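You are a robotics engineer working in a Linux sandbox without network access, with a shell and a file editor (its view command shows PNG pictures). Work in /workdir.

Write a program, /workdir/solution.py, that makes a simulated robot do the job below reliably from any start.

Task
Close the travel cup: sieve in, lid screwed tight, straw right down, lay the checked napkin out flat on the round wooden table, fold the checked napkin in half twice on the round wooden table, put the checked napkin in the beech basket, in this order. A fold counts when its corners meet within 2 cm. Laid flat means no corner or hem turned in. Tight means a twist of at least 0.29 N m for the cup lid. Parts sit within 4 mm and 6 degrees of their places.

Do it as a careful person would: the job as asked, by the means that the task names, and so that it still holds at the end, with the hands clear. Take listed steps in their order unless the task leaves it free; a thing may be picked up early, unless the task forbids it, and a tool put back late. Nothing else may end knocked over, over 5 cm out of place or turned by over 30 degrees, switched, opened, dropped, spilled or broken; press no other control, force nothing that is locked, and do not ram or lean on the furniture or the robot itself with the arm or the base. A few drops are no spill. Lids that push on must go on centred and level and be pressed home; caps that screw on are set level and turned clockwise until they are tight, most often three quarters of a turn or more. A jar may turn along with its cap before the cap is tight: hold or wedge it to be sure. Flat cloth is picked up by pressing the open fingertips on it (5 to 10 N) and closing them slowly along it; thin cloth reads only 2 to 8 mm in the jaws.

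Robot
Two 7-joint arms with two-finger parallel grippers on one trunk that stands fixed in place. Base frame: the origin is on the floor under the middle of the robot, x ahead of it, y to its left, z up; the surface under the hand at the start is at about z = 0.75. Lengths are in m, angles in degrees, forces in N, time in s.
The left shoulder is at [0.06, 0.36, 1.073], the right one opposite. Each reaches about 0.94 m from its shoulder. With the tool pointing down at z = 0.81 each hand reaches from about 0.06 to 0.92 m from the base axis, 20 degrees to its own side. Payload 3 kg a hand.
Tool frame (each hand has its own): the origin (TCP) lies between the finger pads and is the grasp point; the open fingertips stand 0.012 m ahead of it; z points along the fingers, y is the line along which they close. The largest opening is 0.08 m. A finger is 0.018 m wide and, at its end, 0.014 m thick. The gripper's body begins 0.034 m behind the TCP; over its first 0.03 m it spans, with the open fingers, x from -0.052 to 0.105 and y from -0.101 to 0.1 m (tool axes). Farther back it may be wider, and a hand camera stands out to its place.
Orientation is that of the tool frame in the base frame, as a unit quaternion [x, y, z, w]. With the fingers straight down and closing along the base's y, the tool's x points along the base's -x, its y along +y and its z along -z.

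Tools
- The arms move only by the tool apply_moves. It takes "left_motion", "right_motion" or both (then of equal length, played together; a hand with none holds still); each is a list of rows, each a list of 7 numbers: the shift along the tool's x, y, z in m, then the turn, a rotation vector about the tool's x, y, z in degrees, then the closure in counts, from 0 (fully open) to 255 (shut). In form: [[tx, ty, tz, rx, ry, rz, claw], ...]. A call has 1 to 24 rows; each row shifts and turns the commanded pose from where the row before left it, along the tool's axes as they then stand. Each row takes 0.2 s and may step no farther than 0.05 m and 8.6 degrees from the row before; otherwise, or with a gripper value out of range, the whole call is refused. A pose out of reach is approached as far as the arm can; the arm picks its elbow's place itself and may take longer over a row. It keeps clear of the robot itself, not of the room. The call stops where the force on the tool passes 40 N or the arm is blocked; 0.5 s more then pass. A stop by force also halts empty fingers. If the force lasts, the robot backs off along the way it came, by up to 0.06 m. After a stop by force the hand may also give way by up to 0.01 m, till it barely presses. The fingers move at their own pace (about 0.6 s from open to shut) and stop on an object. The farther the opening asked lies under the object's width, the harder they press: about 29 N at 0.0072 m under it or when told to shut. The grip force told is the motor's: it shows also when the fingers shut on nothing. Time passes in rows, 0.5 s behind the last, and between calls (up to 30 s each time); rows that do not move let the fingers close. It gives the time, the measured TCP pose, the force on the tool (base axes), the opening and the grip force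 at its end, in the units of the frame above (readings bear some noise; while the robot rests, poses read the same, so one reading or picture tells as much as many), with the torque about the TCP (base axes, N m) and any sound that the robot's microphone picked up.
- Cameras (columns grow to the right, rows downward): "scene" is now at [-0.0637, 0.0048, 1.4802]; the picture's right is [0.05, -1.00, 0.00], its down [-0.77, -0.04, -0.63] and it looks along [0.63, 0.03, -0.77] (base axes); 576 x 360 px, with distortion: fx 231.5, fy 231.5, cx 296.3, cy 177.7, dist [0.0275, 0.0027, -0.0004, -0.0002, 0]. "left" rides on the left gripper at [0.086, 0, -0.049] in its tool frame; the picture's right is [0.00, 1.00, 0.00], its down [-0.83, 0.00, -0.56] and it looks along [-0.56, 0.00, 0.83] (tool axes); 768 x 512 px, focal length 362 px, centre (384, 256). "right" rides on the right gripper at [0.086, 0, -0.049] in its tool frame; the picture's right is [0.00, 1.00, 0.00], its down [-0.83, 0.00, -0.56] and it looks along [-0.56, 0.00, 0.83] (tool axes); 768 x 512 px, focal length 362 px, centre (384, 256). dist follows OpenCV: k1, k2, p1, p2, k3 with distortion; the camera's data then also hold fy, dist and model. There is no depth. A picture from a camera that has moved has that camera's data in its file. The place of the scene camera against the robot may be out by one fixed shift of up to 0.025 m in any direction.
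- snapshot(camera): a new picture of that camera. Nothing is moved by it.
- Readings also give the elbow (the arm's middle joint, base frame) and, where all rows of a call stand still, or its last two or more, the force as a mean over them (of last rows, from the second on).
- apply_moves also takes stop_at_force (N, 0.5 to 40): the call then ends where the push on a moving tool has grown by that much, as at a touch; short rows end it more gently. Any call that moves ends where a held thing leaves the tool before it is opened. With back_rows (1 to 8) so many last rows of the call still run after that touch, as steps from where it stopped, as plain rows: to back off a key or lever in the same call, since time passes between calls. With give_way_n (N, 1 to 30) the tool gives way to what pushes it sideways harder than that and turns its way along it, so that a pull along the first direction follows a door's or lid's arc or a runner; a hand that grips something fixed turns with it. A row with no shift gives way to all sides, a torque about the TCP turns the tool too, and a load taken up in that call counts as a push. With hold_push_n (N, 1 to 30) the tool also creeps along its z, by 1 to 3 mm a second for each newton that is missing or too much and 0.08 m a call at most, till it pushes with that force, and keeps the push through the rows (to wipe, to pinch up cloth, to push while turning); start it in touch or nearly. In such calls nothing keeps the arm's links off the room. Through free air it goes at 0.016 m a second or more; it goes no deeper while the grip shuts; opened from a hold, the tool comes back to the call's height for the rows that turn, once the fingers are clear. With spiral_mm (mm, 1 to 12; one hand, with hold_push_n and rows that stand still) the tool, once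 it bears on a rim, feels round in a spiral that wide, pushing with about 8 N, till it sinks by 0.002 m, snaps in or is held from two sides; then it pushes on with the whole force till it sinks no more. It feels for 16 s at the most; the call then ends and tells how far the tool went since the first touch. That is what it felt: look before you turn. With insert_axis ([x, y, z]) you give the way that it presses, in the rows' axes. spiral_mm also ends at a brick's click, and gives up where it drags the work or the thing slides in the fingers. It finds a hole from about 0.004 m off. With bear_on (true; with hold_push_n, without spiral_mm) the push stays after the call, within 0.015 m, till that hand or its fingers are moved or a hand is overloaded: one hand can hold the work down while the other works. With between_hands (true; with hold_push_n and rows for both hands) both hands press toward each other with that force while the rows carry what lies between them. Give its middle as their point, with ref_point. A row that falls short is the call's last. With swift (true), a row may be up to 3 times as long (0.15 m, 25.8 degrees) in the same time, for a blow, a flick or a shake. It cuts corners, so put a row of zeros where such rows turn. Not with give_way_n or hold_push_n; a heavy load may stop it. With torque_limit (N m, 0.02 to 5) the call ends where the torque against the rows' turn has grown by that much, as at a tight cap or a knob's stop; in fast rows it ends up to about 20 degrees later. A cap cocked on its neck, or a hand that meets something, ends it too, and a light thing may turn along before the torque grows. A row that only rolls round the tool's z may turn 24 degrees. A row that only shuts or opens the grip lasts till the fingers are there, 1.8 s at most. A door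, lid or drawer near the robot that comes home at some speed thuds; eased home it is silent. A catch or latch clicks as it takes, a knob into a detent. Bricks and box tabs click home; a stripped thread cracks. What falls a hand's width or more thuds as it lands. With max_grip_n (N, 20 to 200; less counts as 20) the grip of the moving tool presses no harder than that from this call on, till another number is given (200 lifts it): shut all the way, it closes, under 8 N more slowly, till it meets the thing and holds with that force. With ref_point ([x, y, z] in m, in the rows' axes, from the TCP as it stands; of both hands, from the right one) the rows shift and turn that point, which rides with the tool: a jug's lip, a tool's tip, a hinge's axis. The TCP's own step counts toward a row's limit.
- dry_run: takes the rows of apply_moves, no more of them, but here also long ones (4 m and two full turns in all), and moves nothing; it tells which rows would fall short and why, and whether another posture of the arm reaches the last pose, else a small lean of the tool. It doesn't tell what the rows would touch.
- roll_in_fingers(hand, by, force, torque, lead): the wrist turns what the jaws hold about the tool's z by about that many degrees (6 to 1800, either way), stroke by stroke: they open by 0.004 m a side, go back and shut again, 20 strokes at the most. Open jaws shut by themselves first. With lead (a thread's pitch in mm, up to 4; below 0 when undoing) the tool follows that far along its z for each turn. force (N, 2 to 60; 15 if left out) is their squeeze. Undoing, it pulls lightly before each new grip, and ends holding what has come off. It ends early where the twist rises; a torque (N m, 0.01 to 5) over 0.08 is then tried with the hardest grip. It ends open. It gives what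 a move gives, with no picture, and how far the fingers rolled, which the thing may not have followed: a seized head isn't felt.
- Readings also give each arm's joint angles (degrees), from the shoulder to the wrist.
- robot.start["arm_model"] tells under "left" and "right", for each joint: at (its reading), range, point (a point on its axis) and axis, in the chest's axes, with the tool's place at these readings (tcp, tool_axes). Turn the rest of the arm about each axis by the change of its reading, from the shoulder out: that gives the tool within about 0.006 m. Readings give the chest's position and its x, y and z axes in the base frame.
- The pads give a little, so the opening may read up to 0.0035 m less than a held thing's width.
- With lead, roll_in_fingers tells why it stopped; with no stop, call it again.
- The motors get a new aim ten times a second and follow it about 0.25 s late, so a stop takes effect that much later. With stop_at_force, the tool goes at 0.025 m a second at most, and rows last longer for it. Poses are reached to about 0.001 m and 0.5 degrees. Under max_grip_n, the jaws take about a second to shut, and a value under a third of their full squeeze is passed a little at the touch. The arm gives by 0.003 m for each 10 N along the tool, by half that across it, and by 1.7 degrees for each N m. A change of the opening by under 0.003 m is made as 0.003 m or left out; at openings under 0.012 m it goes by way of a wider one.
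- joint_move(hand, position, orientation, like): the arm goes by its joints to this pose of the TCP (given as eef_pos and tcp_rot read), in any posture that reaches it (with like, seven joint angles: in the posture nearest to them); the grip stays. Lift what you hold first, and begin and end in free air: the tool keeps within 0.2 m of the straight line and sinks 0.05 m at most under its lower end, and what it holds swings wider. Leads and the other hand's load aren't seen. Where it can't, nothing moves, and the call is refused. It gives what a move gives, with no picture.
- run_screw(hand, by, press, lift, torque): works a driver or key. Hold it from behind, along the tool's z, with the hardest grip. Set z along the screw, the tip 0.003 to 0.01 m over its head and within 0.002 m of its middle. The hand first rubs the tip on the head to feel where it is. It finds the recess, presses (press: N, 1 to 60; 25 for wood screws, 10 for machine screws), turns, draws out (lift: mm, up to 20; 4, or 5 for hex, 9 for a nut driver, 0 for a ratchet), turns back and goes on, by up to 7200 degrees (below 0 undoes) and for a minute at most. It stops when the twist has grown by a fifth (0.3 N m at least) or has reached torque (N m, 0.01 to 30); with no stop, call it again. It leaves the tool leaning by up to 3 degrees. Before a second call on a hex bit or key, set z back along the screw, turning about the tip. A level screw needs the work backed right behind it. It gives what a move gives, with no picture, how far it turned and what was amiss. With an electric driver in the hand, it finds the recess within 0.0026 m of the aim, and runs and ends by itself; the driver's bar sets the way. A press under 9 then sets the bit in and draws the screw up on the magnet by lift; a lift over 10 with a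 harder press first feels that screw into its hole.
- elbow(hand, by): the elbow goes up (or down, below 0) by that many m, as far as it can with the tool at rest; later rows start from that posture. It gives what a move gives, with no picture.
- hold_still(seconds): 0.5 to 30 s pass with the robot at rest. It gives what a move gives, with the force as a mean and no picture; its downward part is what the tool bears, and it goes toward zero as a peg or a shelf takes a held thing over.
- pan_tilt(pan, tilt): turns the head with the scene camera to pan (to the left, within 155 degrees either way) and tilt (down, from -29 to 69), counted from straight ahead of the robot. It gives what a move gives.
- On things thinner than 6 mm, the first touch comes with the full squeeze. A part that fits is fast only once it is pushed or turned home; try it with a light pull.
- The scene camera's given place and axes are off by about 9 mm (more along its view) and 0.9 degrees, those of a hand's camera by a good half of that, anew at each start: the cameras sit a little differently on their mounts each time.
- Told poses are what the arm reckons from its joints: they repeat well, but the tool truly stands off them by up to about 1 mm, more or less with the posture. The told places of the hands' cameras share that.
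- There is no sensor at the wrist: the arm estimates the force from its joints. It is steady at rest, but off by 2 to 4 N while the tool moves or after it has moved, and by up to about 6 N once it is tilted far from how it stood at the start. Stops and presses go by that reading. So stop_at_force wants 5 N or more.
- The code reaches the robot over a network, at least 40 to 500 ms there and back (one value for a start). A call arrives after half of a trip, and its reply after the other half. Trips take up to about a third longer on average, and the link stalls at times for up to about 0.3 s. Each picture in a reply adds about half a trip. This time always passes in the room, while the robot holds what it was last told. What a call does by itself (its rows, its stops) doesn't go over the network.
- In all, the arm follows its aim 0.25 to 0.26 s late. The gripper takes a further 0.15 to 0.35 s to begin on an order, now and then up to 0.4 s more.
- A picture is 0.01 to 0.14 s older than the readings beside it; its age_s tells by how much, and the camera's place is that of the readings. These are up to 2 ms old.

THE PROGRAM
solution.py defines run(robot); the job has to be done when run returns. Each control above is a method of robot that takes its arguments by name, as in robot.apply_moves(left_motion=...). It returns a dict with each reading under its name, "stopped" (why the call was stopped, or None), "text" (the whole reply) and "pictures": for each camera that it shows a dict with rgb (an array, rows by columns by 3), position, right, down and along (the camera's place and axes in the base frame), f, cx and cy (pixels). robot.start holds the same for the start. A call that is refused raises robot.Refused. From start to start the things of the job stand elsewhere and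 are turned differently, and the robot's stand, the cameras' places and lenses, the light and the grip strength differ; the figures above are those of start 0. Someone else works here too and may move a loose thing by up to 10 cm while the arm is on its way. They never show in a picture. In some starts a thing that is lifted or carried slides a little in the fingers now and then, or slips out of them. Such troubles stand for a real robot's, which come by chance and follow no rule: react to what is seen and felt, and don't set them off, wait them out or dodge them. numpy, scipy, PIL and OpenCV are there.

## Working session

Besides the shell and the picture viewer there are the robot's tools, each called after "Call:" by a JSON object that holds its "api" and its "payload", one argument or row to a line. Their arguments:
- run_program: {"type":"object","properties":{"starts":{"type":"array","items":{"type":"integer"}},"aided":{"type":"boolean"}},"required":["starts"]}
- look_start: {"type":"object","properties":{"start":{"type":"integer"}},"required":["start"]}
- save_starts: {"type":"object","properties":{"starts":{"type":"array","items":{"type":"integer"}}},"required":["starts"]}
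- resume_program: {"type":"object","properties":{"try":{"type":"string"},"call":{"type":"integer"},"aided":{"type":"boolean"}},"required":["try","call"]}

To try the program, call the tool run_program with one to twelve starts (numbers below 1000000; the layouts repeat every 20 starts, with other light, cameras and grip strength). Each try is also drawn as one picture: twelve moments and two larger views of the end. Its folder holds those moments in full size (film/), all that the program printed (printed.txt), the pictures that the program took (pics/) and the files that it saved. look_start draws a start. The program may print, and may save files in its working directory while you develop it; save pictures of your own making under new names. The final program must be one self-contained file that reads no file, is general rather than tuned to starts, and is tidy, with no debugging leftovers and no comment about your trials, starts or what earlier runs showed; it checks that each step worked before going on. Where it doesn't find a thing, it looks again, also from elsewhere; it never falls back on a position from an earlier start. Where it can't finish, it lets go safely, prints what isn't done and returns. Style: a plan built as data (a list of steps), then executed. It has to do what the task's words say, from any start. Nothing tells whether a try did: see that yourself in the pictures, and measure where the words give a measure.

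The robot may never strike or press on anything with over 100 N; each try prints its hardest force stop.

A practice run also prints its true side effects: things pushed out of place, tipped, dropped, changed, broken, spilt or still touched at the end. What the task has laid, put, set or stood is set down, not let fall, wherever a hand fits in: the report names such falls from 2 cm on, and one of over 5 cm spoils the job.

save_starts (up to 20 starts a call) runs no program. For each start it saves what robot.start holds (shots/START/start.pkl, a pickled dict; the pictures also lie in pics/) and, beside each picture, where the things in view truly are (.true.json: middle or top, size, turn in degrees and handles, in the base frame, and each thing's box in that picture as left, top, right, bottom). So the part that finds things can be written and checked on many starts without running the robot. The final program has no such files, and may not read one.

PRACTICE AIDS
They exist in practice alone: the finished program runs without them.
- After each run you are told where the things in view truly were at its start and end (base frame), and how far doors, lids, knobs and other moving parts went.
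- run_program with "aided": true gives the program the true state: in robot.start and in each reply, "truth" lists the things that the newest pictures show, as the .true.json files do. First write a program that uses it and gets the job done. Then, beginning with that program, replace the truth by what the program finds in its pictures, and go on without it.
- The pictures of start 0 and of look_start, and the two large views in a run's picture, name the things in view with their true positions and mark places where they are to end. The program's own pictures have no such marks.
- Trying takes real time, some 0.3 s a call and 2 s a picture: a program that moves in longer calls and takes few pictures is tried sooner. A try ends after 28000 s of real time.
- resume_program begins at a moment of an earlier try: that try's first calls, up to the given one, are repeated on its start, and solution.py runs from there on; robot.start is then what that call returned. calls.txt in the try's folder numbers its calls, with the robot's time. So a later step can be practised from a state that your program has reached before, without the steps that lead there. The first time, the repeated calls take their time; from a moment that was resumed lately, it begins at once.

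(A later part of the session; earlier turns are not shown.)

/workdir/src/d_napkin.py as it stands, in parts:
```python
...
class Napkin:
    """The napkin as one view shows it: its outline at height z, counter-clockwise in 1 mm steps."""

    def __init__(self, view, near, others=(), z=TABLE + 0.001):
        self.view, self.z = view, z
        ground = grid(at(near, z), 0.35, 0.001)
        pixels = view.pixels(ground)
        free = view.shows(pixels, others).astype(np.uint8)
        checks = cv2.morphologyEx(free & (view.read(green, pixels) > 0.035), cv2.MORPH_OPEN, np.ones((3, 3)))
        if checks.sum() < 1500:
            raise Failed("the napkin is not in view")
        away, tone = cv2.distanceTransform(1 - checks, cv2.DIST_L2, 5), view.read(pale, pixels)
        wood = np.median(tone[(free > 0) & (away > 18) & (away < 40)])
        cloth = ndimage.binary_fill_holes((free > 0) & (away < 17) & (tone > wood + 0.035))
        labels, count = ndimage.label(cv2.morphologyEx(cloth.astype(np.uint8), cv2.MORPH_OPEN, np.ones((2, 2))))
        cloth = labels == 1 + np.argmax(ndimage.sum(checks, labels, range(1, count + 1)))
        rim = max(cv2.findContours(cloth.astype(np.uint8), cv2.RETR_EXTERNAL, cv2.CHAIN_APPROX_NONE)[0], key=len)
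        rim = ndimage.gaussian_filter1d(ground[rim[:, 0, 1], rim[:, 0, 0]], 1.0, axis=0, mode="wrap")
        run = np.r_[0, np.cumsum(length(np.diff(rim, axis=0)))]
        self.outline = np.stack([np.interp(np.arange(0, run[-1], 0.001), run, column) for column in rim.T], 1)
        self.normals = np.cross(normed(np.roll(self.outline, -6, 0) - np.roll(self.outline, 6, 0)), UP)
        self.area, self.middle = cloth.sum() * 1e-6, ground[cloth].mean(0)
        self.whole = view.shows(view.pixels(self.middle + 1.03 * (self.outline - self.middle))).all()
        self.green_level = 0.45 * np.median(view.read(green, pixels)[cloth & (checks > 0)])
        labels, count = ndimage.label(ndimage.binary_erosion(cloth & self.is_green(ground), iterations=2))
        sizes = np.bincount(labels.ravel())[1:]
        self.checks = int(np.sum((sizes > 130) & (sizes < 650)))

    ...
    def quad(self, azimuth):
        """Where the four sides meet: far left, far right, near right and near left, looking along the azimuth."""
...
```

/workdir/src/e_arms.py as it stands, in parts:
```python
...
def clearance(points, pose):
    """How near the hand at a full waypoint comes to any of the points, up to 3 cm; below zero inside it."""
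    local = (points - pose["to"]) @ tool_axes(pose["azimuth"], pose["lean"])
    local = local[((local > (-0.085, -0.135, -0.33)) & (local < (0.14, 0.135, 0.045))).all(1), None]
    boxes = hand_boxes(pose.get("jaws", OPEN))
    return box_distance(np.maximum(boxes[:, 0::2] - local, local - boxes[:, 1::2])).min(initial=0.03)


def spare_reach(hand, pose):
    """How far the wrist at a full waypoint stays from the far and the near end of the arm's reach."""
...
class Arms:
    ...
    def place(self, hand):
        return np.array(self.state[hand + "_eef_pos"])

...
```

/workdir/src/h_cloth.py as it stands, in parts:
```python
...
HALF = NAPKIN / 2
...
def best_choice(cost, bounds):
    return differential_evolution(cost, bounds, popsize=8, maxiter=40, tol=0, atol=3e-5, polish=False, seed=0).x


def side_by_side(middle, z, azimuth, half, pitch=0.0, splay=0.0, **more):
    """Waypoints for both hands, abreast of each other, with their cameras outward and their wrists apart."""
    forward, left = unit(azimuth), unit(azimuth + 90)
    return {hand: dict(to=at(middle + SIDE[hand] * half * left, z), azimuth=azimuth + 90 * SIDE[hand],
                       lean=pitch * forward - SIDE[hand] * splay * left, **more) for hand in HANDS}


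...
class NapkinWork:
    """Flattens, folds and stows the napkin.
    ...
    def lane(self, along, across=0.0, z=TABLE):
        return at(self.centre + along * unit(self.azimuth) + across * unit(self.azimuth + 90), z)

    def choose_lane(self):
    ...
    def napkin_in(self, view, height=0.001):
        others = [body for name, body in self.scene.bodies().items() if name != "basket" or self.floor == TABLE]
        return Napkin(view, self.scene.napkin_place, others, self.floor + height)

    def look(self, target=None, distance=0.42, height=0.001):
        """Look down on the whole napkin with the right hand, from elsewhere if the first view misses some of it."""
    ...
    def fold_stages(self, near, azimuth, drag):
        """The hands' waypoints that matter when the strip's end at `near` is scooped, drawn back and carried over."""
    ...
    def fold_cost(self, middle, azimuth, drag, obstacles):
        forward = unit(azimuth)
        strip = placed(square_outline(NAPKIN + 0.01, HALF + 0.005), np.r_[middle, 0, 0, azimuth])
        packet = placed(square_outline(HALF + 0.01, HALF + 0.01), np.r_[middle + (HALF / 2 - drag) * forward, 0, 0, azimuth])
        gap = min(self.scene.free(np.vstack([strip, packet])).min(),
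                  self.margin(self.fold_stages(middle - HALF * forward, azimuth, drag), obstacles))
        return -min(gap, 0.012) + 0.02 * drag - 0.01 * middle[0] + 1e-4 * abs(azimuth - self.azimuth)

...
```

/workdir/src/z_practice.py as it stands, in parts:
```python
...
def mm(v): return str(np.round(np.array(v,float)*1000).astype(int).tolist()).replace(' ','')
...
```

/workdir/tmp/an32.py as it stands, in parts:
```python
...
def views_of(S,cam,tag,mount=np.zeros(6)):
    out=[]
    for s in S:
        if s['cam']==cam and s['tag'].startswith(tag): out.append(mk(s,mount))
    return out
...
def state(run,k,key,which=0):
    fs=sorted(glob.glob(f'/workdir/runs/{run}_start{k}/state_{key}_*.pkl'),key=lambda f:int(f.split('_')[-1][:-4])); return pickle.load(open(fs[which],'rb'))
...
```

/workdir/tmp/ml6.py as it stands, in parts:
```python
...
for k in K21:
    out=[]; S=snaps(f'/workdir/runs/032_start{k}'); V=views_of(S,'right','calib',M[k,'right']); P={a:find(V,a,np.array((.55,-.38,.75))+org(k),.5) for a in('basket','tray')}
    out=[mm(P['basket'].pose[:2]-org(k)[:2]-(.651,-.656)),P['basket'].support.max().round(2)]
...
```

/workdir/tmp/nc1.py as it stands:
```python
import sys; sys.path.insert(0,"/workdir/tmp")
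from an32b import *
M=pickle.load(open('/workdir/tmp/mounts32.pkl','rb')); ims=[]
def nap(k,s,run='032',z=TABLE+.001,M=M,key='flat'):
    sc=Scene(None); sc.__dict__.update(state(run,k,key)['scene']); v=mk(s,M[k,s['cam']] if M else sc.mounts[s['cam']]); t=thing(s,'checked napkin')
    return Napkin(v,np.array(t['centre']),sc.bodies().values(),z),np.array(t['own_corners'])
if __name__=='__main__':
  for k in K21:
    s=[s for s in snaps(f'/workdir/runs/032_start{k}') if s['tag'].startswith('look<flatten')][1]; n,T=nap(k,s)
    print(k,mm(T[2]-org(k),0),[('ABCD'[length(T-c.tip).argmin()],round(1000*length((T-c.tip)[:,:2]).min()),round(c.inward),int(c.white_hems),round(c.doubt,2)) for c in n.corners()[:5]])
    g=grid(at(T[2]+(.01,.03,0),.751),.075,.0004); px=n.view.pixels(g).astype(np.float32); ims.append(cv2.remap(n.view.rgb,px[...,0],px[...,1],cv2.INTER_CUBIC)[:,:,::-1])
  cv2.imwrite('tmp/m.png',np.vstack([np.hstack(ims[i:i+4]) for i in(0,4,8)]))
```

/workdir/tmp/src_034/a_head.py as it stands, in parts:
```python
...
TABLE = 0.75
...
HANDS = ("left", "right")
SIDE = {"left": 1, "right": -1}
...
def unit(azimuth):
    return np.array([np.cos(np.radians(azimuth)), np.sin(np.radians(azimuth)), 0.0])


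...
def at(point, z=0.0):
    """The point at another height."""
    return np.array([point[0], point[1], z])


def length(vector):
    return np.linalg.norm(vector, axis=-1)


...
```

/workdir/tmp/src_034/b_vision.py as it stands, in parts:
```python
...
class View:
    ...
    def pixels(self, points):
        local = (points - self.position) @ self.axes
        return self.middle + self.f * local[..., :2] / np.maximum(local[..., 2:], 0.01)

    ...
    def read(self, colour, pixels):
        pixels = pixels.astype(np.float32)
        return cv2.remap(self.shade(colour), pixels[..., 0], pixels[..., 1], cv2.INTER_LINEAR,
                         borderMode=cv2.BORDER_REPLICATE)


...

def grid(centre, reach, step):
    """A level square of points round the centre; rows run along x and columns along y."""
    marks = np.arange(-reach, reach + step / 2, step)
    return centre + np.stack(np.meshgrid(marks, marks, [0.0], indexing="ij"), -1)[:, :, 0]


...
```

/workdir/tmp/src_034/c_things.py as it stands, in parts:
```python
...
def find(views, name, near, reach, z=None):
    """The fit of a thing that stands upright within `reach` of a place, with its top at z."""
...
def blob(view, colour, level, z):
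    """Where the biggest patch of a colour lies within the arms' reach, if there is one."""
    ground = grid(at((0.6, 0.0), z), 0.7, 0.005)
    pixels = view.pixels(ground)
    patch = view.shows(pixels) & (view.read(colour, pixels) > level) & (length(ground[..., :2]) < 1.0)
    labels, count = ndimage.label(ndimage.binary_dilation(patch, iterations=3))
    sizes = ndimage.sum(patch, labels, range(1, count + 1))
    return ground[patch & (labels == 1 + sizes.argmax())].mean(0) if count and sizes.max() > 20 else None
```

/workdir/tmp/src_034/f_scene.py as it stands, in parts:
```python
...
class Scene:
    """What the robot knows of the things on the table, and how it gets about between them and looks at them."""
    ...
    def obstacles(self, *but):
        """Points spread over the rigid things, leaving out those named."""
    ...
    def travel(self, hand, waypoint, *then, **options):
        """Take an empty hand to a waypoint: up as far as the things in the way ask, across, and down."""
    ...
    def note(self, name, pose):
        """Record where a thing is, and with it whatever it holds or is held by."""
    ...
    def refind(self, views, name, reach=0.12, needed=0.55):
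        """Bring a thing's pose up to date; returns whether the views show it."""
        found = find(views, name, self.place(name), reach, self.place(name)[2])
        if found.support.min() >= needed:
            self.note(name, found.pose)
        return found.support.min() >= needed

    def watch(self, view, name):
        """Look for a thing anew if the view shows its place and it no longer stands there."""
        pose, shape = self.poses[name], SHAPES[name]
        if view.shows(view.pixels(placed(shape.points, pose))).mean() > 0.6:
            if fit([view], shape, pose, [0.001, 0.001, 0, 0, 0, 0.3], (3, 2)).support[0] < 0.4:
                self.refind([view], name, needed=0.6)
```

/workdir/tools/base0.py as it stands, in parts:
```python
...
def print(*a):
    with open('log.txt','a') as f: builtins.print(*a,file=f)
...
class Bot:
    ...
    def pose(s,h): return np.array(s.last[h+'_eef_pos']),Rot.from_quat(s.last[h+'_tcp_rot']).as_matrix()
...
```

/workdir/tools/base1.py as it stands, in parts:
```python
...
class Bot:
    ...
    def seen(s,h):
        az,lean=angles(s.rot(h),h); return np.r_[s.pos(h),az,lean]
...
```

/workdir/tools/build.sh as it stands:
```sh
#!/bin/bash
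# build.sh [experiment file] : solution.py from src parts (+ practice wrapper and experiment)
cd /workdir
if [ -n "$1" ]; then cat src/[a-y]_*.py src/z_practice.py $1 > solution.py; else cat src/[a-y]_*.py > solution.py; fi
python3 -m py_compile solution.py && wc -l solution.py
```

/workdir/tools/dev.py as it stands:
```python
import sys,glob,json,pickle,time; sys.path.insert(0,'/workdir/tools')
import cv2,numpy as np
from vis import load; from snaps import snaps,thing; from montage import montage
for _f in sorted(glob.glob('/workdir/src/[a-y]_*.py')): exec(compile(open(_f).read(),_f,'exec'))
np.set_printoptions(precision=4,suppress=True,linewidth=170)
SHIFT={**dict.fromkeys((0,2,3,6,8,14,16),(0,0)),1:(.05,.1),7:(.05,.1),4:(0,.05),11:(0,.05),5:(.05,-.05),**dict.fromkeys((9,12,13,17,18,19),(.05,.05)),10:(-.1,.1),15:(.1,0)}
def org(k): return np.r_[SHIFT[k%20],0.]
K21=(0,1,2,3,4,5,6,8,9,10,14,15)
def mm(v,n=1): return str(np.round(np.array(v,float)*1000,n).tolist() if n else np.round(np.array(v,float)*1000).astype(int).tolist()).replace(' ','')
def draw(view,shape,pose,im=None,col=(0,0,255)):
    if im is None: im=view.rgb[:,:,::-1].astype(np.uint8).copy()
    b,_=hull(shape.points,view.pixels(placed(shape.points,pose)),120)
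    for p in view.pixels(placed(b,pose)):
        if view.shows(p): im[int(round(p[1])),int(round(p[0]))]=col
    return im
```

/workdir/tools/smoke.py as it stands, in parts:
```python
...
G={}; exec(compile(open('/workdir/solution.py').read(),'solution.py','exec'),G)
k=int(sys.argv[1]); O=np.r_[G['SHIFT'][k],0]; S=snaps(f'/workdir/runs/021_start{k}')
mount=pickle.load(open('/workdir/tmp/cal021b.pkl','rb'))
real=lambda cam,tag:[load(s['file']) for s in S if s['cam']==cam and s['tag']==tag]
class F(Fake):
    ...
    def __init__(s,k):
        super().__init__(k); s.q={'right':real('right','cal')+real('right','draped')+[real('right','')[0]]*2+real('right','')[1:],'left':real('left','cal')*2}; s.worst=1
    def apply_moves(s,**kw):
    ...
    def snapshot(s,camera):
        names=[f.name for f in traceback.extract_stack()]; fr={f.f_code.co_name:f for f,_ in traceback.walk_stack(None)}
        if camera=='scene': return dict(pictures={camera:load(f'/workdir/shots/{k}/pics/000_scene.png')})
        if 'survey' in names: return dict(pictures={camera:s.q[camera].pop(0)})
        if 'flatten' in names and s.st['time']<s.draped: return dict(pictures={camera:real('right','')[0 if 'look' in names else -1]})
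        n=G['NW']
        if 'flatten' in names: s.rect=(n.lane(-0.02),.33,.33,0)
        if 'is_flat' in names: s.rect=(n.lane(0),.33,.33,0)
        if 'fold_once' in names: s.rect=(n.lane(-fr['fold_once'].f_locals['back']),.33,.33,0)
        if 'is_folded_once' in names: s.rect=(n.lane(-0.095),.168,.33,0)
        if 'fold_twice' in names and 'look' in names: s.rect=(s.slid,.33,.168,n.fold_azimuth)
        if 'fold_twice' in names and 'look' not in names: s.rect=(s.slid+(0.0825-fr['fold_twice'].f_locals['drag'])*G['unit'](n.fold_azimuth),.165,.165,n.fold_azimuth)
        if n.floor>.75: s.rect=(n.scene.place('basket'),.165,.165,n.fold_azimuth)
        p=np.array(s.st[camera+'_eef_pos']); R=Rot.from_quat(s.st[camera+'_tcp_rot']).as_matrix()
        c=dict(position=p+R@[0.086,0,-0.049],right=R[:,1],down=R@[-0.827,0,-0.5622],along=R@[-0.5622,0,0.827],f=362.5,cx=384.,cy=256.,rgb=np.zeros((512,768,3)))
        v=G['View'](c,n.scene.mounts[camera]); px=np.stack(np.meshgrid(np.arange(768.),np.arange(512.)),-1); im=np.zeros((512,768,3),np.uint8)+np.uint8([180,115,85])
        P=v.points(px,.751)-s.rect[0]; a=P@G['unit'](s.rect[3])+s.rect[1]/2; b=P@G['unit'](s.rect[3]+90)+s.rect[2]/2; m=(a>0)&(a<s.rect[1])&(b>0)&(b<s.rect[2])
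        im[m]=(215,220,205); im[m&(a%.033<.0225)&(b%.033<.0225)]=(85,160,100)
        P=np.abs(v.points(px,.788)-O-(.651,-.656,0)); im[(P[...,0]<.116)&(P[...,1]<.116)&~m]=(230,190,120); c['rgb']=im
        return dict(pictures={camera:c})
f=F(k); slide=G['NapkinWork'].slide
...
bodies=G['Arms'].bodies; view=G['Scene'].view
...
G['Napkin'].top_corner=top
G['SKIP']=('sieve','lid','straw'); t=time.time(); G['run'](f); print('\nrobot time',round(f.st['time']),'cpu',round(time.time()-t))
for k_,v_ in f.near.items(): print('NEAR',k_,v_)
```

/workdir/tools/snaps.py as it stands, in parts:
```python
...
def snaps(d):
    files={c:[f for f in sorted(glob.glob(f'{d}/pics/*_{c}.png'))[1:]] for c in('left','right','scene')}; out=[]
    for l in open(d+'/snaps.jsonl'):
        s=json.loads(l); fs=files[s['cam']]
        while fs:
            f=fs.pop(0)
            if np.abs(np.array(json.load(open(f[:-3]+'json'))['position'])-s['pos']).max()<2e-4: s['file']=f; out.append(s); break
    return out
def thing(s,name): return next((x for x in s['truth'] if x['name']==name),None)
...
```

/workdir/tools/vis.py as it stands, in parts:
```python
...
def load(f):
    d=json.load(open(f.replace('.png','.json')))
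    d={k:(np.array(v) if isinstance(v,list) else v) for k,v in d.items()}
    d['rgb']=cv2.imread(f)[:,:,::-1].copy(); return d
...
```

```bash
cd /workdir; python3 - <<'EOF'
p='/workdir/tools/smoke.py'; s=open(p).read()
s=s.replace("S=snaps(f'/workdir/runs/021_start{k}')","S=snaps(f'/workdir/runs/032_start{k}')")
s=s.replace("s.q={'right':real('right','cal')+real('right','draped')+[real('right','')[0]]*2+real('right','')[1:],'left':real('left','cal')*2}; ","")
s=s.replace("G['SKIP']=","""import glob
def survey(self):
    self.__dict__.update(pickle.load(open(glob.glob(f'/workdir/runs/032_start{k}/state_flat_*.pkl')[0],'rb'))['scene']); self.travel('left',G['PARK']['left'])
G['Scene'].survey=survey
def flatten(self): self.choose_lane(); f.draped=0; self.look()
G['NapkinWork'].flatten=flatten
G['SKIP']=""")
open(p,'w').write(s)
EOF
for k in 0 10; do python3 tools/smoke.py $k 2>&1 | tail -25 | cut -c1-460 ; done; tail -20 tmp/dry/log.txt | cut -c1-200
```

```text
0; undone 0 t 3; CHECK SAYS NO; Could not put the napkin in the basket: the napkin has no straight sides; undone 2 t 185; 
robot time 185 cpu 15
NEAR l:travel<land<take_up<fold_once (0.0095, '[550,-211,835]')
NEAR l:land<take_up<fold_once (0.0075, '[550,-211,767]')
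NEAR r:land<take_up<fold_once (0.0065, '[550,-521,777]')
NEAR l:take_up<fold_once (0.0079, '[550,-211,767]')
NEAR r:take_up<fold_once (0.0065, '[550,-521,767]')
NEAR l:carry<fold_once (0.01, '[511,-211,846]')
NEAR r:carry<fold_once (0.009, '[550,-520,796]')
NEAR r:land<draw_top<even_out (0.0127, '[520,-503,767]')
NEAR r:draw_top<even_out (0.0126, '[524,-503,767]')
NEAR r:lay_in_basket<stow (0.0096, '[712,-718,785]')
NEAR r:smooth<stow (0.0113, '[703,-708,776]')
10; undone 0 t 3; CHECK SAYS NO; 
REACH right -0.009 [ 0.409 -0.577  0.92 ] ['execute', 'do', 'stow', 'go', 'move', 'feel', 'call']

REACH right -0.008 [ 0.374 -0.608  0.818] ['do', 'stow', 'lay_in_basket', 'go', 'move', 'feel', 'call']
Could not put the napkin in the basket: the napkin has no straight sides; undone 2 t 195; 
robot time 195 cpu 16
NEAR l:travel<land<take_up<fold_once (0.0063, '[549,-210,835]')
NEAR l:land<take_up<fold_once (0.0063, '[549,-210,811]')
NEAR r:land<take_up<fold_once (0.0056, '[549,-520,777]')
NEAR l:take_up<fold_once (0.0063, '[549,-210,767]')
NEAR r:take_up<fold_once (0.0056, '[549,-520,767]')
NEAR l:carry<fold_once (0.0068, '[549,-211,796]')
NEAR r:carry<fold_once (0.0081, '[549,-519,796]')
NEAR l:fold_once (0.0121, '[583,-212,922]')
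NEAR r:lay_flap<fold_twice (0.0133, '[690,-476,769]')
NEAR r:land<draw_top<even_out (0.0119, '[706,-474,767]')
NEAR r:draw_top<even_out (0.0119, '[706,-476,767]')
NEAR r:slide<glide<stow (0.0139, '[507,-437,766]')
NEAR r:lay_in_basket<stow (0.007, '[575,-732,785]')
#94 t163 travel<stow r[417,-570,930] F[0,0,0] T0.0 w0.08 g0 q[8,11,5,101,-1,69,13]  
#95 t166 stow r[358,-622,743] F[0,0,0] T0.0 w0.08 g0 q[8,11,5,101,-1,69,13]  
#96 PIC right vw<stow
#97 t167 stow r[387,-596,743] F[0,0,0] T0.0 w0.08 g0 q[8,11,5,101,-1,69,13]  
#98 PIC right vw<stow
#99 t169 stow r[383,-600,790] F[0,0,0] T0.0 w0.08 g0 q[8,11,5,101,-1,69,13]  
#100 PIC right vw<stow
#101 t172 stow r[364,-617,760] F[0,0,0] T0.0 w0.002 g0 q[8,11,5,101,-1,69,13]  
#102 PIC right vw<stow
#103 t173 stow r[367,-614,800] F[0,0,0] T0.0 w0.002 g0 q[8,11,5,101,-1,69,13]  
#104 t177 lay_in_basket<stow r[448,-542,1031] F[0,0,0] T0.0 w0.002 g0 q[8,11,5,101,-1,69,13]  
#105 t182 lay_in_basket<stow r[739,-568,1036] F[0,0,0] T0.0 w0.002 g0 q[8,11,5,101,-1,69,13]  
#106 t187 lay_in_basket<stow r[589,-718,792] F[0,0,0] T0.0 w0.002 g0 q[8,11,5,101,-1,69,13]  
#107 t188 lay_in_basket<stow r[583,-724,785] F[0,0,0] T0.0 w0.002 g0 q[8,11,5,101,-1,69,13]  
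#108 t190 lay_in_basket<stow r[575,-732,850] F[0,0,0] T0.0 w0.03011764705882353 g0 q[8,11,5,101,-1,69,13]  
#109 t194 travel<look<packet r[655,-709,990] F[0,0,0] T0.0 w0.08 g0 q[8,11,5,101,-1,69,13]  
#110 PIC right vw<look<packet
SAY Could not put the napkin in the basket: the napkin has no straight sides
#111 t195 let_go l[399,44,1000] F[0,0,0] T0.0 w0.049882352941176475 g0 q[6,-15,6,134,2,61,10] r[655,-709,990] F[0,0,0] T0.0 w0.049882352941176475 g0 q[8,11,5,101,-1,69,13]  
SAY undone 2 t 195
```

```bash
cd /workdir; cat > tmp/tc2.py <<'EOF'
import sys; sys.path.insert(0,"/workdir/tmp")
from nc1 import *
ims=[]
for k in (1,15):
    s=[s for s in snaps(f'/workdir/runs/032_start{k}') if s['tag'].startswith('is_stowed')][-1]
    sc=Scene(None); sc.__dict__.update(state('032',k,'flat')['scene']); v=mk(s,M[k,'right']); t=thing(s,'checked napkin')
    n=Napkin(v,np.array(t['centre']),[],TABLE+.01); g=grid(at(sc.place('basket'),.76),.15,.0006); px=v.pixels(g).astype(np.float32)
    im=cv2.remap(v.rgb,px[...,0],px[...,1],cv2.INTER_CUBIC)[:,:,::-1].copy()
    for p in (n.outline-g[0,0])/.0006: im[int(p[0]),int(p[1])]=(255,0,255)
    f=lambda c,lo,hi: cv2.cvtColor(np.clip((v.read(c,px)-lo)/(hi-lo)*255,0,255).astype(np.uint8),cv2.COLOR_GRAY2BGR)
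    ims.append(np.hstack([im,f(pale,-.1,.1),f(lambda r,g,b:(g-r)/(r+g+b),-.2,.05)]))
cv2.imwrite('tmp/m.png',np.vstack(ims))
EOF
python3 tmp/tc2.py
```

```text
(no output)
```

View /workdir/tmp/m.png

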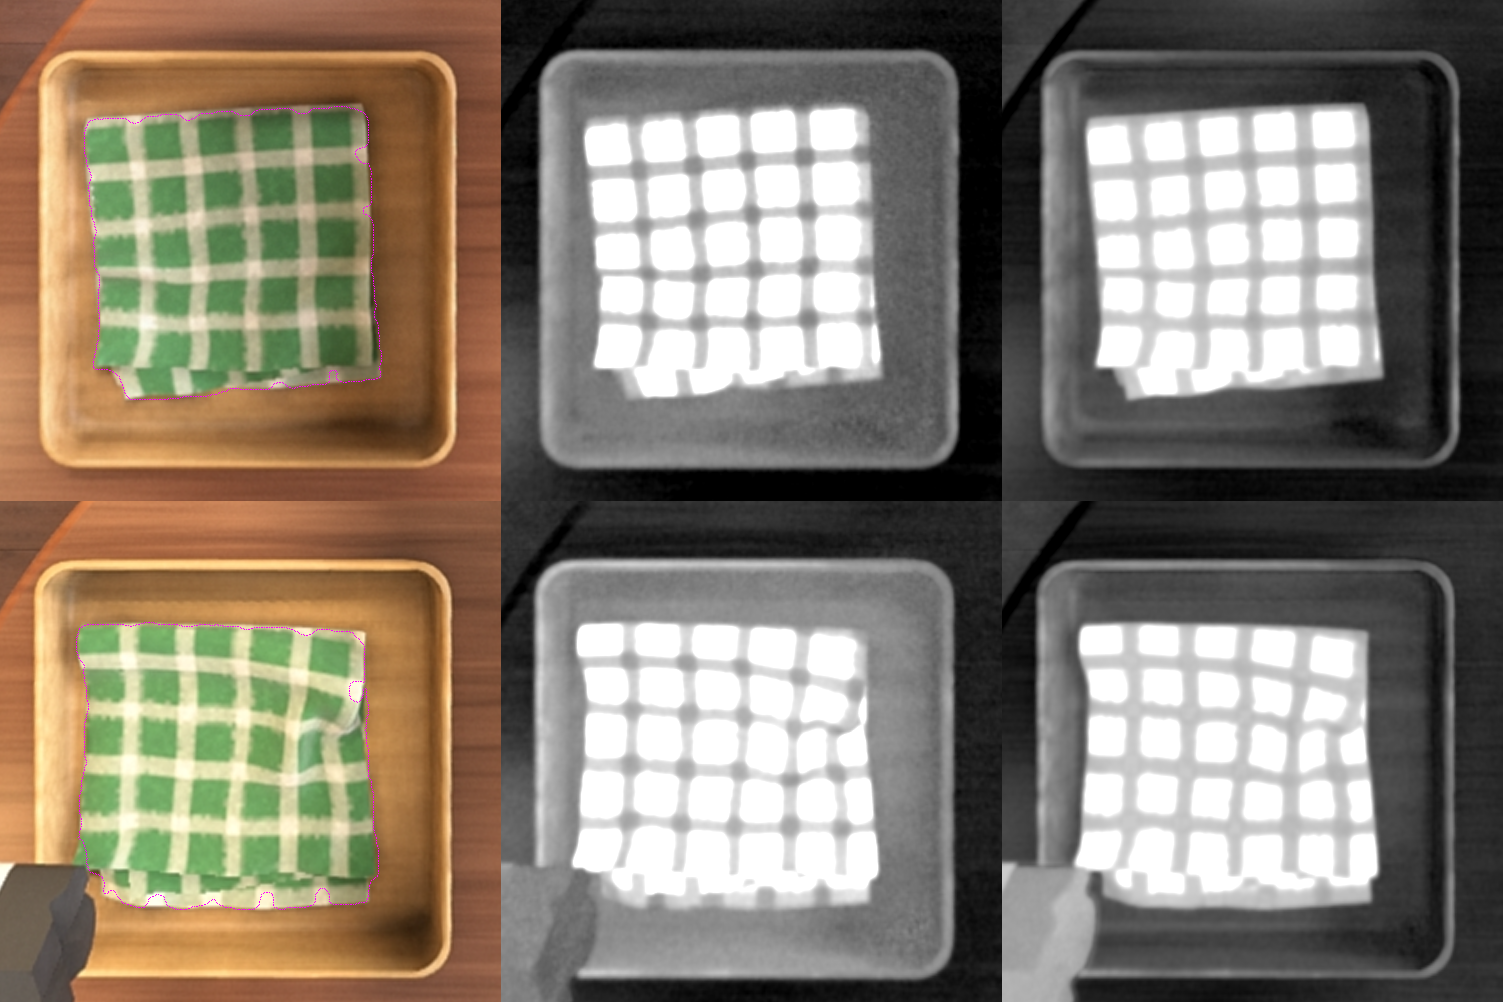

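```bash
cd /workdir; python3 - <<'EOF'
p='src/b_vision.py'; s=open(p).read()
s=s.replace('''def grid(centre''','''def unwooden(r, g, b):
    return 0.7 * (g - r) / (r + g + b)


def grid(centre''',1)
open(p,'w').write(s)
p='src/d_napkin.py'; s=open(p).read()
s=s.replace("others=(), z=TABLE + 0.001):","others=(), z=TABLE + 0.001, colour=pale):").replace("view.read(pale, pixels)","view.read(colour, pixels)")
open(p,'w').write(s)
p='src/h_cloth.py'; s=open(p).read()
s=s.replace('''        others = [body for name, body in self.scene.bodies().items() if name != "basket" or self.floor == TABLE]
        return Napkin(view, self.scene.napkin_place, others, self.floor + height)
''','''        others, colour = (self.scene.bodies().values(), pale) if self.floor == TABLE else ((), unwooden)
        return Napkin(view, self.scene.napkin_place, others, self.floor + height, colour)
''')
open(p,'w').write(s)
EOF
sed -i 's/=(230,190,120)/=(200,140,70)/' tools/smoke.py; tools/build.sh tmp/x35.py; for k in 15 10; do python3 tools/smoke.py $k 2>&1 | grep -v NEAR | cut -c1-460 ; done; grep -c . tmp/dry/log.txt; grep "EDGE\|HEMS\|swing\|scoop" tmp/dry/log.txt | cut -c1-100
```

```text
1840 solution.py
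15; undone 0 t 3; Could not fold the napkin once: the napkin does not lie where it should; undone 6 t 20; 
robot time 20 cpu 2
10; undone 0 t 3; CHECK SAYS NO; 
REACH right -0.01 [ 0.409 -0.576  0.92 ] ['execute', 'do', 'stow', 'go', 'move', 'feel', 'call']

REACH right -0.009 [ 0.373 -0.607  0.818] ['do', 'stow', 'lay_in_basket', 'go', 'move', 'feel', 'call']
CHECK SAYS NO; undone 0 t 197; 
robot time 197 cpu 17
141
HEMS [21,12] 0.9
HEMS [20,12] 0.9
HEMS [5,12] 0.9
HEMS [4,2] 0.9
HEMS [5,2] 0.9
HEMS [4,2] 0.9
HEMS [21,12] 0.9
HEMS [20,12] 0.9
#48 t87 swing<set_elbow<fold_twice r[570,-560,1000] F[0,0,0] T0.0 w0.08 g0 q[8,11,5,101,-1,69,13]  
#51 t93 land<take_up<scoop l[449,-342,767] F[0,0,0] T0.0 w0.07811764705882353 g0 q[6,-15,6,134,2,61,
#52 t95 land<take_up<scoop l[449,-342,767] F[0,0,0] T0.0 w0.07811764705882353 g0 q[6,-15,6,134,2,61,
#53 t99 take_up<scoop<fold_twice l[486,-341,767] F[0,0,0] T0.0 w0.002 g0 q[6,-15,6,134,2,61,10] r[48
#54 t100 take_up<scoop<fold_twice l[486,-341,782] F[0,0,0] T0.0 w0.002 g0 q[6,-15,6,134,2,61,10] r[4
#68 t124 swing<set_elbow<look r[570,-560,1000] F[0,0,0] T0.0 w0.08 g0 q[8,11,5,101,-1,69,13]  
HEMS [4,13] 0.9
HEMS [4,3] 0.9
HEMS [4,2] 0.9
EDGE [207.  15.] [354,-624,750] 42
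HEMS [4,2] 0.9
HEMS [20,12] 0.9
```

```bash
cd /workdir; cat > tmp/fc1.py <<'EOF'
import sys; sys.path.insert(0,"/workdir/tmp")
from an32 import *
for k in (10,0,15,5,1):
    O=org(k); sc=Scene(None); n=NapkinWork(None,sc)
    for nm,p in dict(table=(.833,-.381,.75),tray=(.656,-.101,.761),basket=(.651,-.656,.788),cup=(.611,-.141,.874),sieve=(.611,-.141,.889),lid=(.611,-.141,.893),straw=(.711,-.056,.944)).items(): sc.note(nm,np.r_[p+O,0,0,0])
    sc.poses['straw'][:3]=(.611,-.141,.948)+O
    n.centre=np.array((.549,-.365,.75))+O; ob=sc.obstacles(); ob=ob[length((ob-n.centre)[:,:2])<.35]
    f=lambda c:n.fold_cost(n.lane(c[0],c[1]),c[2],c[3],ob); B=[(-0.04,0.12),(-0.09,0.09),(-12,12),(0,0.2)]
    t=time.time(); c=best_choice(f,B); t=time.time()-t; St=n.fold_stages(n.lane(c[0],c[1])-HALF*unit(c[2]),c[2],c[3])
    print(k,np.round(c,3),round(f(c),5),round(t,1),'reach',[mm([spare_reach(h,s[h]) for s in St],0) for h in HANDS],'clear',[mm([clearance(ob,s[h]) for s in St],0) for h in HANDS],'scoop',mm(St[0]['right']['to'],0))
EOF
python3 tmp/fc1.py; python3 tools/smoke.py 15 >/dev/null; tail -22 tmp/dry/log.txt | cut -c1-150
```

```text
10 [ 0.032 -0.045  0.005  0.024] -0.01632 2.9 reach ['[131,136,124,81,67,35,12]', '[12,38,60,136,147,197,231]'] clear ['[30,30,30,30,30,30,30]', '[30,27,30,30,12,13,13]'] scoop [352,-379,766]
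0 [-0.009  0.027  0.678  0.115] -0.01502 4.5 reach ['[79,124,115,76,62,33,12]', '[70,14,34,110,120,170,203]'] clear ['[30,30,30,30,30,30,13]', '[30,30,30,30,30,26,24]'] scoop [412,-409,766]
15 [ 0.014  0.079 -0.076  0.174] -0.01113 4.0 reach ['[53,140,127,80,67,32,8]', '[184,67,90,167,176,227,243]'] clear ['[30,30,30,30,30,15,8]', '[30,30,30,30,30,30,30]'] scoop [534,-355,766]
5 [ 0.005  0.082 -0.774  0.167] -0.009 4.0 reach ['[51,126,116,73,60,28,6]', '[128,22,43,119,130,180,213]'] clear ['[30,30,30,30,30,13,6]', '[30,30,30,30,30,30,30]'] scoop [474,-401,766]
1 [-0.011  0.015 -0.146  0.105] -0.01576 3.9 reach ['[127,173,160,111,98,62,37]', '[113,61,84,160,171,222,248]'] clear ['[30,30,30,30,30,30,12]', '[30,30,30,30,30,14,13]'] scoop [459,-319,766]
#8 t12 land<slide<sl r[413,-364,766] F[0,0,0] T0.0 w0.08 g0 q[9,1,5,111,0,68,14]  
#9 t13 slide<sl<fold_once r[378,-364,766] F[0,0,0] T0.0 w0.08 g0 q[9,1,5,111,0,68,14]  
#10 t14 slide<sl<fold_once r[378,-364,823] F[0,0,0] T0.0 w0.08 g0 q[9,1,5,111,0,68,14]  
#11 t17 travel<look<fold_once r[605,-365,1090] F[0,0,0] T0.0 w0.08 g0 q[9,1,5,111,0,68,14]  
#12 PIC right vw<look<fold_once
#13 t19 travel<look<fold_once r[572,-365,1141] F[0,0,0] T0.0 w0.08 g0 q[9,1,5,111,0,68,14]  
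#14 PIC right vw<look<fold_once
Traceback (most recent call last):
  File "solution.py", line 1798, in do
    try: step.do()
         ~~~~~~~^^
  File "solution.py", line 1481, in fold_once
    spots = self.midline_spots(self.look())
  File "solution.py", line 1438, in midline_spots
    end = napkin.edge((far + near) / 2 - 0.04 * outward, outward)
  File "solution.py", line 515, in edge
    raise Failed("the napkin does not lie where it should")
Failed: the napkin does not lie where it should

SAY Could not fold the napkin once: the napkin does not lie where it should
#15 t20 let_go l[320,300,1080] F[0,0,0] T0.0 w0.049882352941176475 g0 q[12,-11,6,134,1,56,17] r[572,-365,1141] F[0,0,0] T0.0 w0.049882352941176475 g0 
SAY undone 6 t 20
```

```bash
cd /workdir; cat >> tmp/fc1.py <<'EOF'
    if k in(10,0):
        for seed in(1,2): t=time.time(); r=differential_evolution(f,B,popsize=8,maxiter=90,tol=0,atol=5e-6,polish=False,seed=seed,recombination=.9); print('   ',np.round(r.x,3),round(r.fun,5),r.nfev,round(time.time()-t,1))
EOF
python3 tmp/fc1.py | cut -c1-80 | head -6; sed -i 's/c\[.rgb.\]=im$/c["rgb"]=im; cv2.imwrite("last.png",im[:,:,::-1])/' tools/smoke.py; python3 tools/smoke.py 15 >/dev/null; python3 -c "
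import pickle,glob;s=pickle.load(open(glob.glob('/workdir/runs/032_start15/state_flat_*.pkl')[0],'rb'))['scene'];print(s['mounts'],s['poses']['basket'])"
```

```text
10 [ 0.032 -0.045  0.005  0.024] -0.01632 2.5 reach ['[131,136,124,81,67,35,12]'
    [ 0.031 -0.045 -0.002  0.024] -0.01633 1408 2.5
    [ 0.031 -0.045  0.002  0.023] -0.01633 1440 2.6
0 [-0.009  0.027  0.678  0.115] -0.01502 4.0 reach ['[79,124,115,76,62,33,12]', 
    [-0.009  0.028 -0.009  0.116] -0.01508 1216 3.6
    [-0.01   0.028 -0.013  0.116] -0.01508 1408 4.3
{'left': array([ 0.00088857, -0.00252237, -0.0018899 , -0.00217392, -0.00692451,
        0.00862687]), 'right': array([-0.00350149,  0.00035381, -0.00304397,  0.0048297 , -0.00023901,
       -0.00231229])} [ 0.75096816 -0.65488933  0.788       0.          0.         -0.05165075]
```

View /workdir/tmp/dry/last.png

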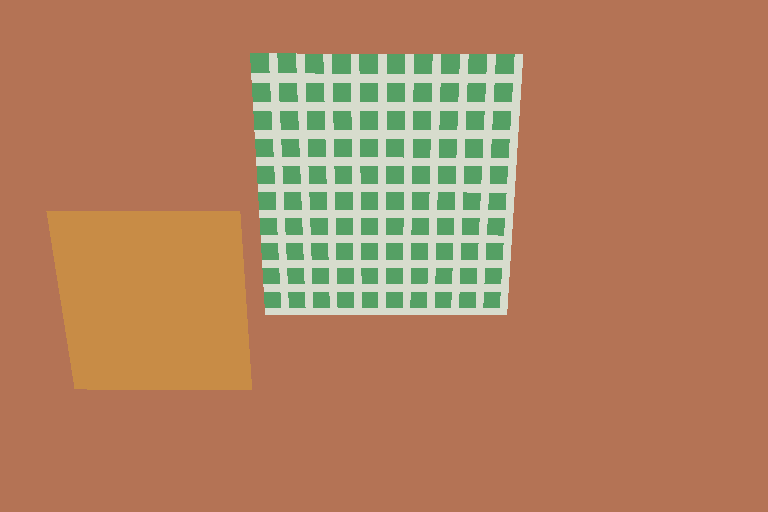

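```bash
cd /workdir; python3 - <<'EOF'
s=open('/workdir/tmp/fc1.py').read().split("    t=time.time(); c=best")[0].replace("(10,0,15,5,1)","(10,)")+'''
    for c in ([.07,0,0,.024],[.06,-.02,0,.024],[.04,-.04,0,.024]):
        St=n.fold_stages(n.lane(c[0],c[1])-HALF*unit(c[2]),c[2],c[3]); print(c,f(c),[mm([spare_reach(h,s[h]) for s in St],0) for h in HANDS],'clear',[mm([clearance(ob,s[h]) for s in St],0) for h in HANDS])
'''
exec(s)
EOF
cat >> tools/smoke.py <<'EOF'
if len(sys.argv)>2: n=G['NW']; print(n.seen.quad(0)-O,n.seen.whole,n.seen.checks,{k:np.round(v[:3]-O,3) for k,v in n.scene.poses.items()})
EOF
python3 tools/smoke.py 15 x | tail -7
```

```text
[0.07, 0, 0, 0.024] -0.008752884589274274 ['[152,153,140,91,78,42,18]', '[48,73,96,173,183,234,236]'] clear ['[30,30,26,11,21,30,30]', '[30,21,30,30,4,6,6]']
[0.06, -0.02, 0, 0.024] -0.010228052549112472 ['[140,142,130,83,70,35,11]', '[38,63,86,163,173,224,246]'] clear ['[30,30,30,30,30,30,30]', '[30,25,30,30,6,7,7]']
[0.04, -0.04, 0, 0.024] -0.012761264319563212 ['[132,136,124,80,66,33,10]', '[20,46,68,144,155,205,239]'] clear ['[30,30,30,30,30,30,30]', '[30,30,30,30,8,9,9]']
15; undone 0 t 3; Could not fold the napkin once: the napkin does not lie where it should; undone 6 t 20; 
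robot time 20 cpu 2
[[ 0.679  -0.199   0.751 ]
 [ 0.679  -0.53    0.751 ]
 [ 0.3484 -0.5299  0.751 ]
 [ 0.3492 -0.1991  0.751 ]] True 66 {'cup': array([ 0.613, -0.142,  0.874]), 'sieve': array([ 0.613, -0.142,  0.889]), 'lid': array([ 0.613, -0.142,  0.893]), 'straw': array([ 0.613, -0.142,  0.948]), 'block': array([ 0.711, -0.059,  0.794]), 'tray': array([ 0.573, -0.294,  0.761]), 'basket': array([ 0.651, -0.655,  0.788]), 'table': array([ 0.833, -0.381,  0.75 ])}
```

```bash
cd /workdir; cat > tmp/tr1.py <<'EOF'
import sys; sys.path.insert(0,"/workdir/tmp")
from an32 import *
M=pickle.load(open('/workdir/tmp/mounts32.pkl','rb'))
for k in K21:
    S=snaps(f'/workdir/runs/032_start{k}'); O=org(k); V=views_of(S,'right','calib',M[k,'right'])[:7]; old=state('032',k,'sieve')['scene']['poses']
    line=f"{k:2d} old tray {mm(old['tray'][:2]-O[:2]-(.656,-.101),0)}"
    for nm,c,r,T in(('tray',(.611,-.141,.8),.2,(.656,-.101)),('basket',(.55,-.38,.75),.5,(.651,-.656)),('table',(.55,-.38,.75),.5,(.833,-.381))):
        f=find(V,nm,np.array(c)+O,r); line+=f" | {nm} {mm(f.pose[:2]-O[:2]-T,0)} {f.pose[5]:.0f} {f.support.max():.2f}"
    print(line)
EOF
python3 tmp/tr1.py
```

```text
 0 old tray [0,-1] | tray [0,-1] -0 0.98 | basket [0,-2] -0 1.00 | table [0,-2] 0 0.99
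 1 old tray [-1,1] | tray [-1,1] 0 0.97 | basket [-1,0] 0 0.97 | table [0,0] 0 0.98
 2 old tray [0,1] | tray [0,1] -0 0.98 | basket [0,0] 0 0.94 | table [0,1] 0 0.96
 3 old tray [-1,0] | tray [-1,0] 0 0.98 | basket [0,0] 0 0.98 | table [-1,0] 0 0.97
 4 old tray [1,0] | tray [1,0] -0 0.99 | basket [1,-2] -0 0.92 | table [1,1] 0 0.97
 5 old tray [-1,0] | tray [-1,0] 0 0.99 | basket [0,-1] 0 1.00 | table [-1,-1] 0 0.95
 6 old tray [0,1] | tray [0,0] 0 0.99 | basket [1,0] 0 0.97 | table [0,0] 0 1.00
 8 old tray [0,0] | tray [0,0] -0 0.98 | basket [0,-1] 0 0.98 | table [0,0] 0 0.88
 9 old tray [-1,-1] | tray [-1,-1] -0 0.97 | basket [-2,-3] -0 0.89 | table [-2,-3] 0 0.91
10 old tray [0,-1] | tray [0,-1] -0 0.98 | basket [1,-2] -0 0.96 | table [0,-1] 0 0.99
14 old tray [0,0] | tray [0,0] 0 0.98 | basket [1,0] 0 0.99 | table [1,0] 0 0.95
15 old tray [0,0] | tray [1,0] -0 0.98 | basket [0,0] 0 1.00 | table [0,0] 0 0.91
```

```bash
cd /workdir; python3 - <<'EOF'
p='src/f_scene.py'; s=open(p).read()
s=s.replace("self.refind([view], name, needed=0.6)","self.refind([view], name, needed=0.8)")
open(p,'w').write(s)
p='src/h_cloth.py'; s=open(p).read()
s=s.replace('''    """Waypoints for both hands, abreast of each other, with their cameras outward and their wrists apart."""
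    forward, left = unit(azimuth), unit(azimuth + 90)
    return {hand: dict(to=at(middle + SIDE[hand] * half * left, z), azimuth=azimuth + 90 * SIDE[hand],
                       lean=pitch * forward - SIDE[hand] * splay * left, **more) for hand in HANDS}
''','''    """Waypoints for both hands, abreast of each other and with their cameras outward.

    `pitch` leans the fingers forward; `splay` leans the wrists apart, the right one 3 degrees less than the left.
    """
    forward, left = unit(azimuth), unit(azimuth + 90)
    leans = {"left": -splay * left, "right": max(splay - 3, 0) * left}
    return {hand: dict(to=at(middle + SIDE[hand] * half * left, z), azimuth=azimuth + 90 * SIDE[hand],
                       lean=pitch * forward + leans[hand], **more) for hand in HANDS}
''')
open(p,'w').write(s)
EOF
sed -i '/if k in(10,0)/,$d' tmp/fc1.py; python3 tmp/fc1.py | cut -c1-220; tools/build.sh tmp/x35.py; python3 tools/smoke.py 15 | grep -v NEAR | cut -c1-300
```

```text
10 [ 0.031 -0.045  0.603  0.022] -0.0163 2.8 reach ['[130,134,123,80,67,35,12]', '[13,39,61,138,148,199,233]'] clear ['[30,30,30,30,30,30,30]', '[30,28,30,30,13,14,14]'] scoop [352,-381,766]
0 [-0.004  0.029  0.741  0.12 ] -0.01498 4.3 reach ['[77,125,116,77,63,33,13]', '[75,12,32,108,120,169,203]'] clear ['[30,30,30,30,30,30,12]', '[30,30,30,30,30,30,29]'] scoop [417,-407,766]
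15 [ 0.014  0.079 -0.076  0.174] -0.01113 4.0 reach ['[53,140,127,80,67,32,8]', '[184,66,89,166,176,227,243]'] clear ['[30,30,30,30,30,15,8]', '[30,30,30,30,30,30,30]'] scoop [534,-355,766]
5 [ 0.005  0.082 -0.774  0.167] -0.009 4.1 reach ['[51,126,116,73,60,28,6]', '[128,21,41,118,129,179,213]'] clear ['[30,30,30,30,30,13,6]', '[30,30,30,30,30,30,30]'] scoop [474,-401,766]
1 [-0.014  0.007 -0.053  0.088] -0.01609 4.0 reach ['[122,158,144,95,82,46,21]', '[110,75,99,175,186,237,233]'] clear ['[30,30,30,30,30,30,12]', '[30,30,30,30,23,13,12]'] scoop [456,-327,766]
1844 solution.py
15; undone 0 t 3; CHECK SAYS NO; CHECK SAYS NO; undone 0 t 201; 
robot time 201 cpu 20
```

```bash
cd /workdir; sed -i 's/return -min(gap, 0.012) + 0.02 \* drag - 0.01 \* middle\[0\]/return -min(gap, 0.008) + 0.025 * drag - 0.018 * middle[0]/' src/h_cloth.py; python3 tmp/fc1.py | cut -c1-220; tools/build.sh tmp/x35.py
```

```text
10 [ 0.067  0.006 -0.003  0.001] -0.01726 4.4 reach ['[159,147,133,83,70,33,8]', '[46,92,116,193,202,250,216]'] clear ['[30,30,9,13,28,30,30]', '[30,18,30,30,10,12,12]'] scoop [387,-328,766]
0 [-0.013  0.027  0.564  0.105] -0.01496 3.9 reach ['[81,122,112,73,59,29,8]', '[67,18,38,114,125,175,208]'] clear ['[30,30,30,30,30,30,8]', '[30,30,30,30,30,29,28]'] scoop [408,-408,766]
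15 [ 0.004  0.079 -0.091  0.165] -0.01563 3.7 reach ['[60,140,127,80,67,32,8]', '[174,66,89,166,176,227,243]'] clear ['[30,30,30,30,30,15,8]', '[30,30,30,30,30,30,30]'] scoop [524,-355,766]
5 [ 0.002  0.081 -0.451  0.164] -0.01304 3.7 reach ['[52,125,115,73,59,28,6]', '[126,21,42,118,129,179,213]'] clear ['[30,30,30,30,30,14,6]', '[30,30,30,30,30,30,30]'] scoop [472,-402,766]
1 [-0.019  0.007  0.087  0.065] -0.01682 3.4 reach ['[125,147,133,83,70,33,8]', '[106,93,117,194,203,249,215]'] clear ['[30,30,30,30,30,21,8]', '[30,30,30,30,16,12,12]'] scoop [451,-328,766]
1844 solution.py
```

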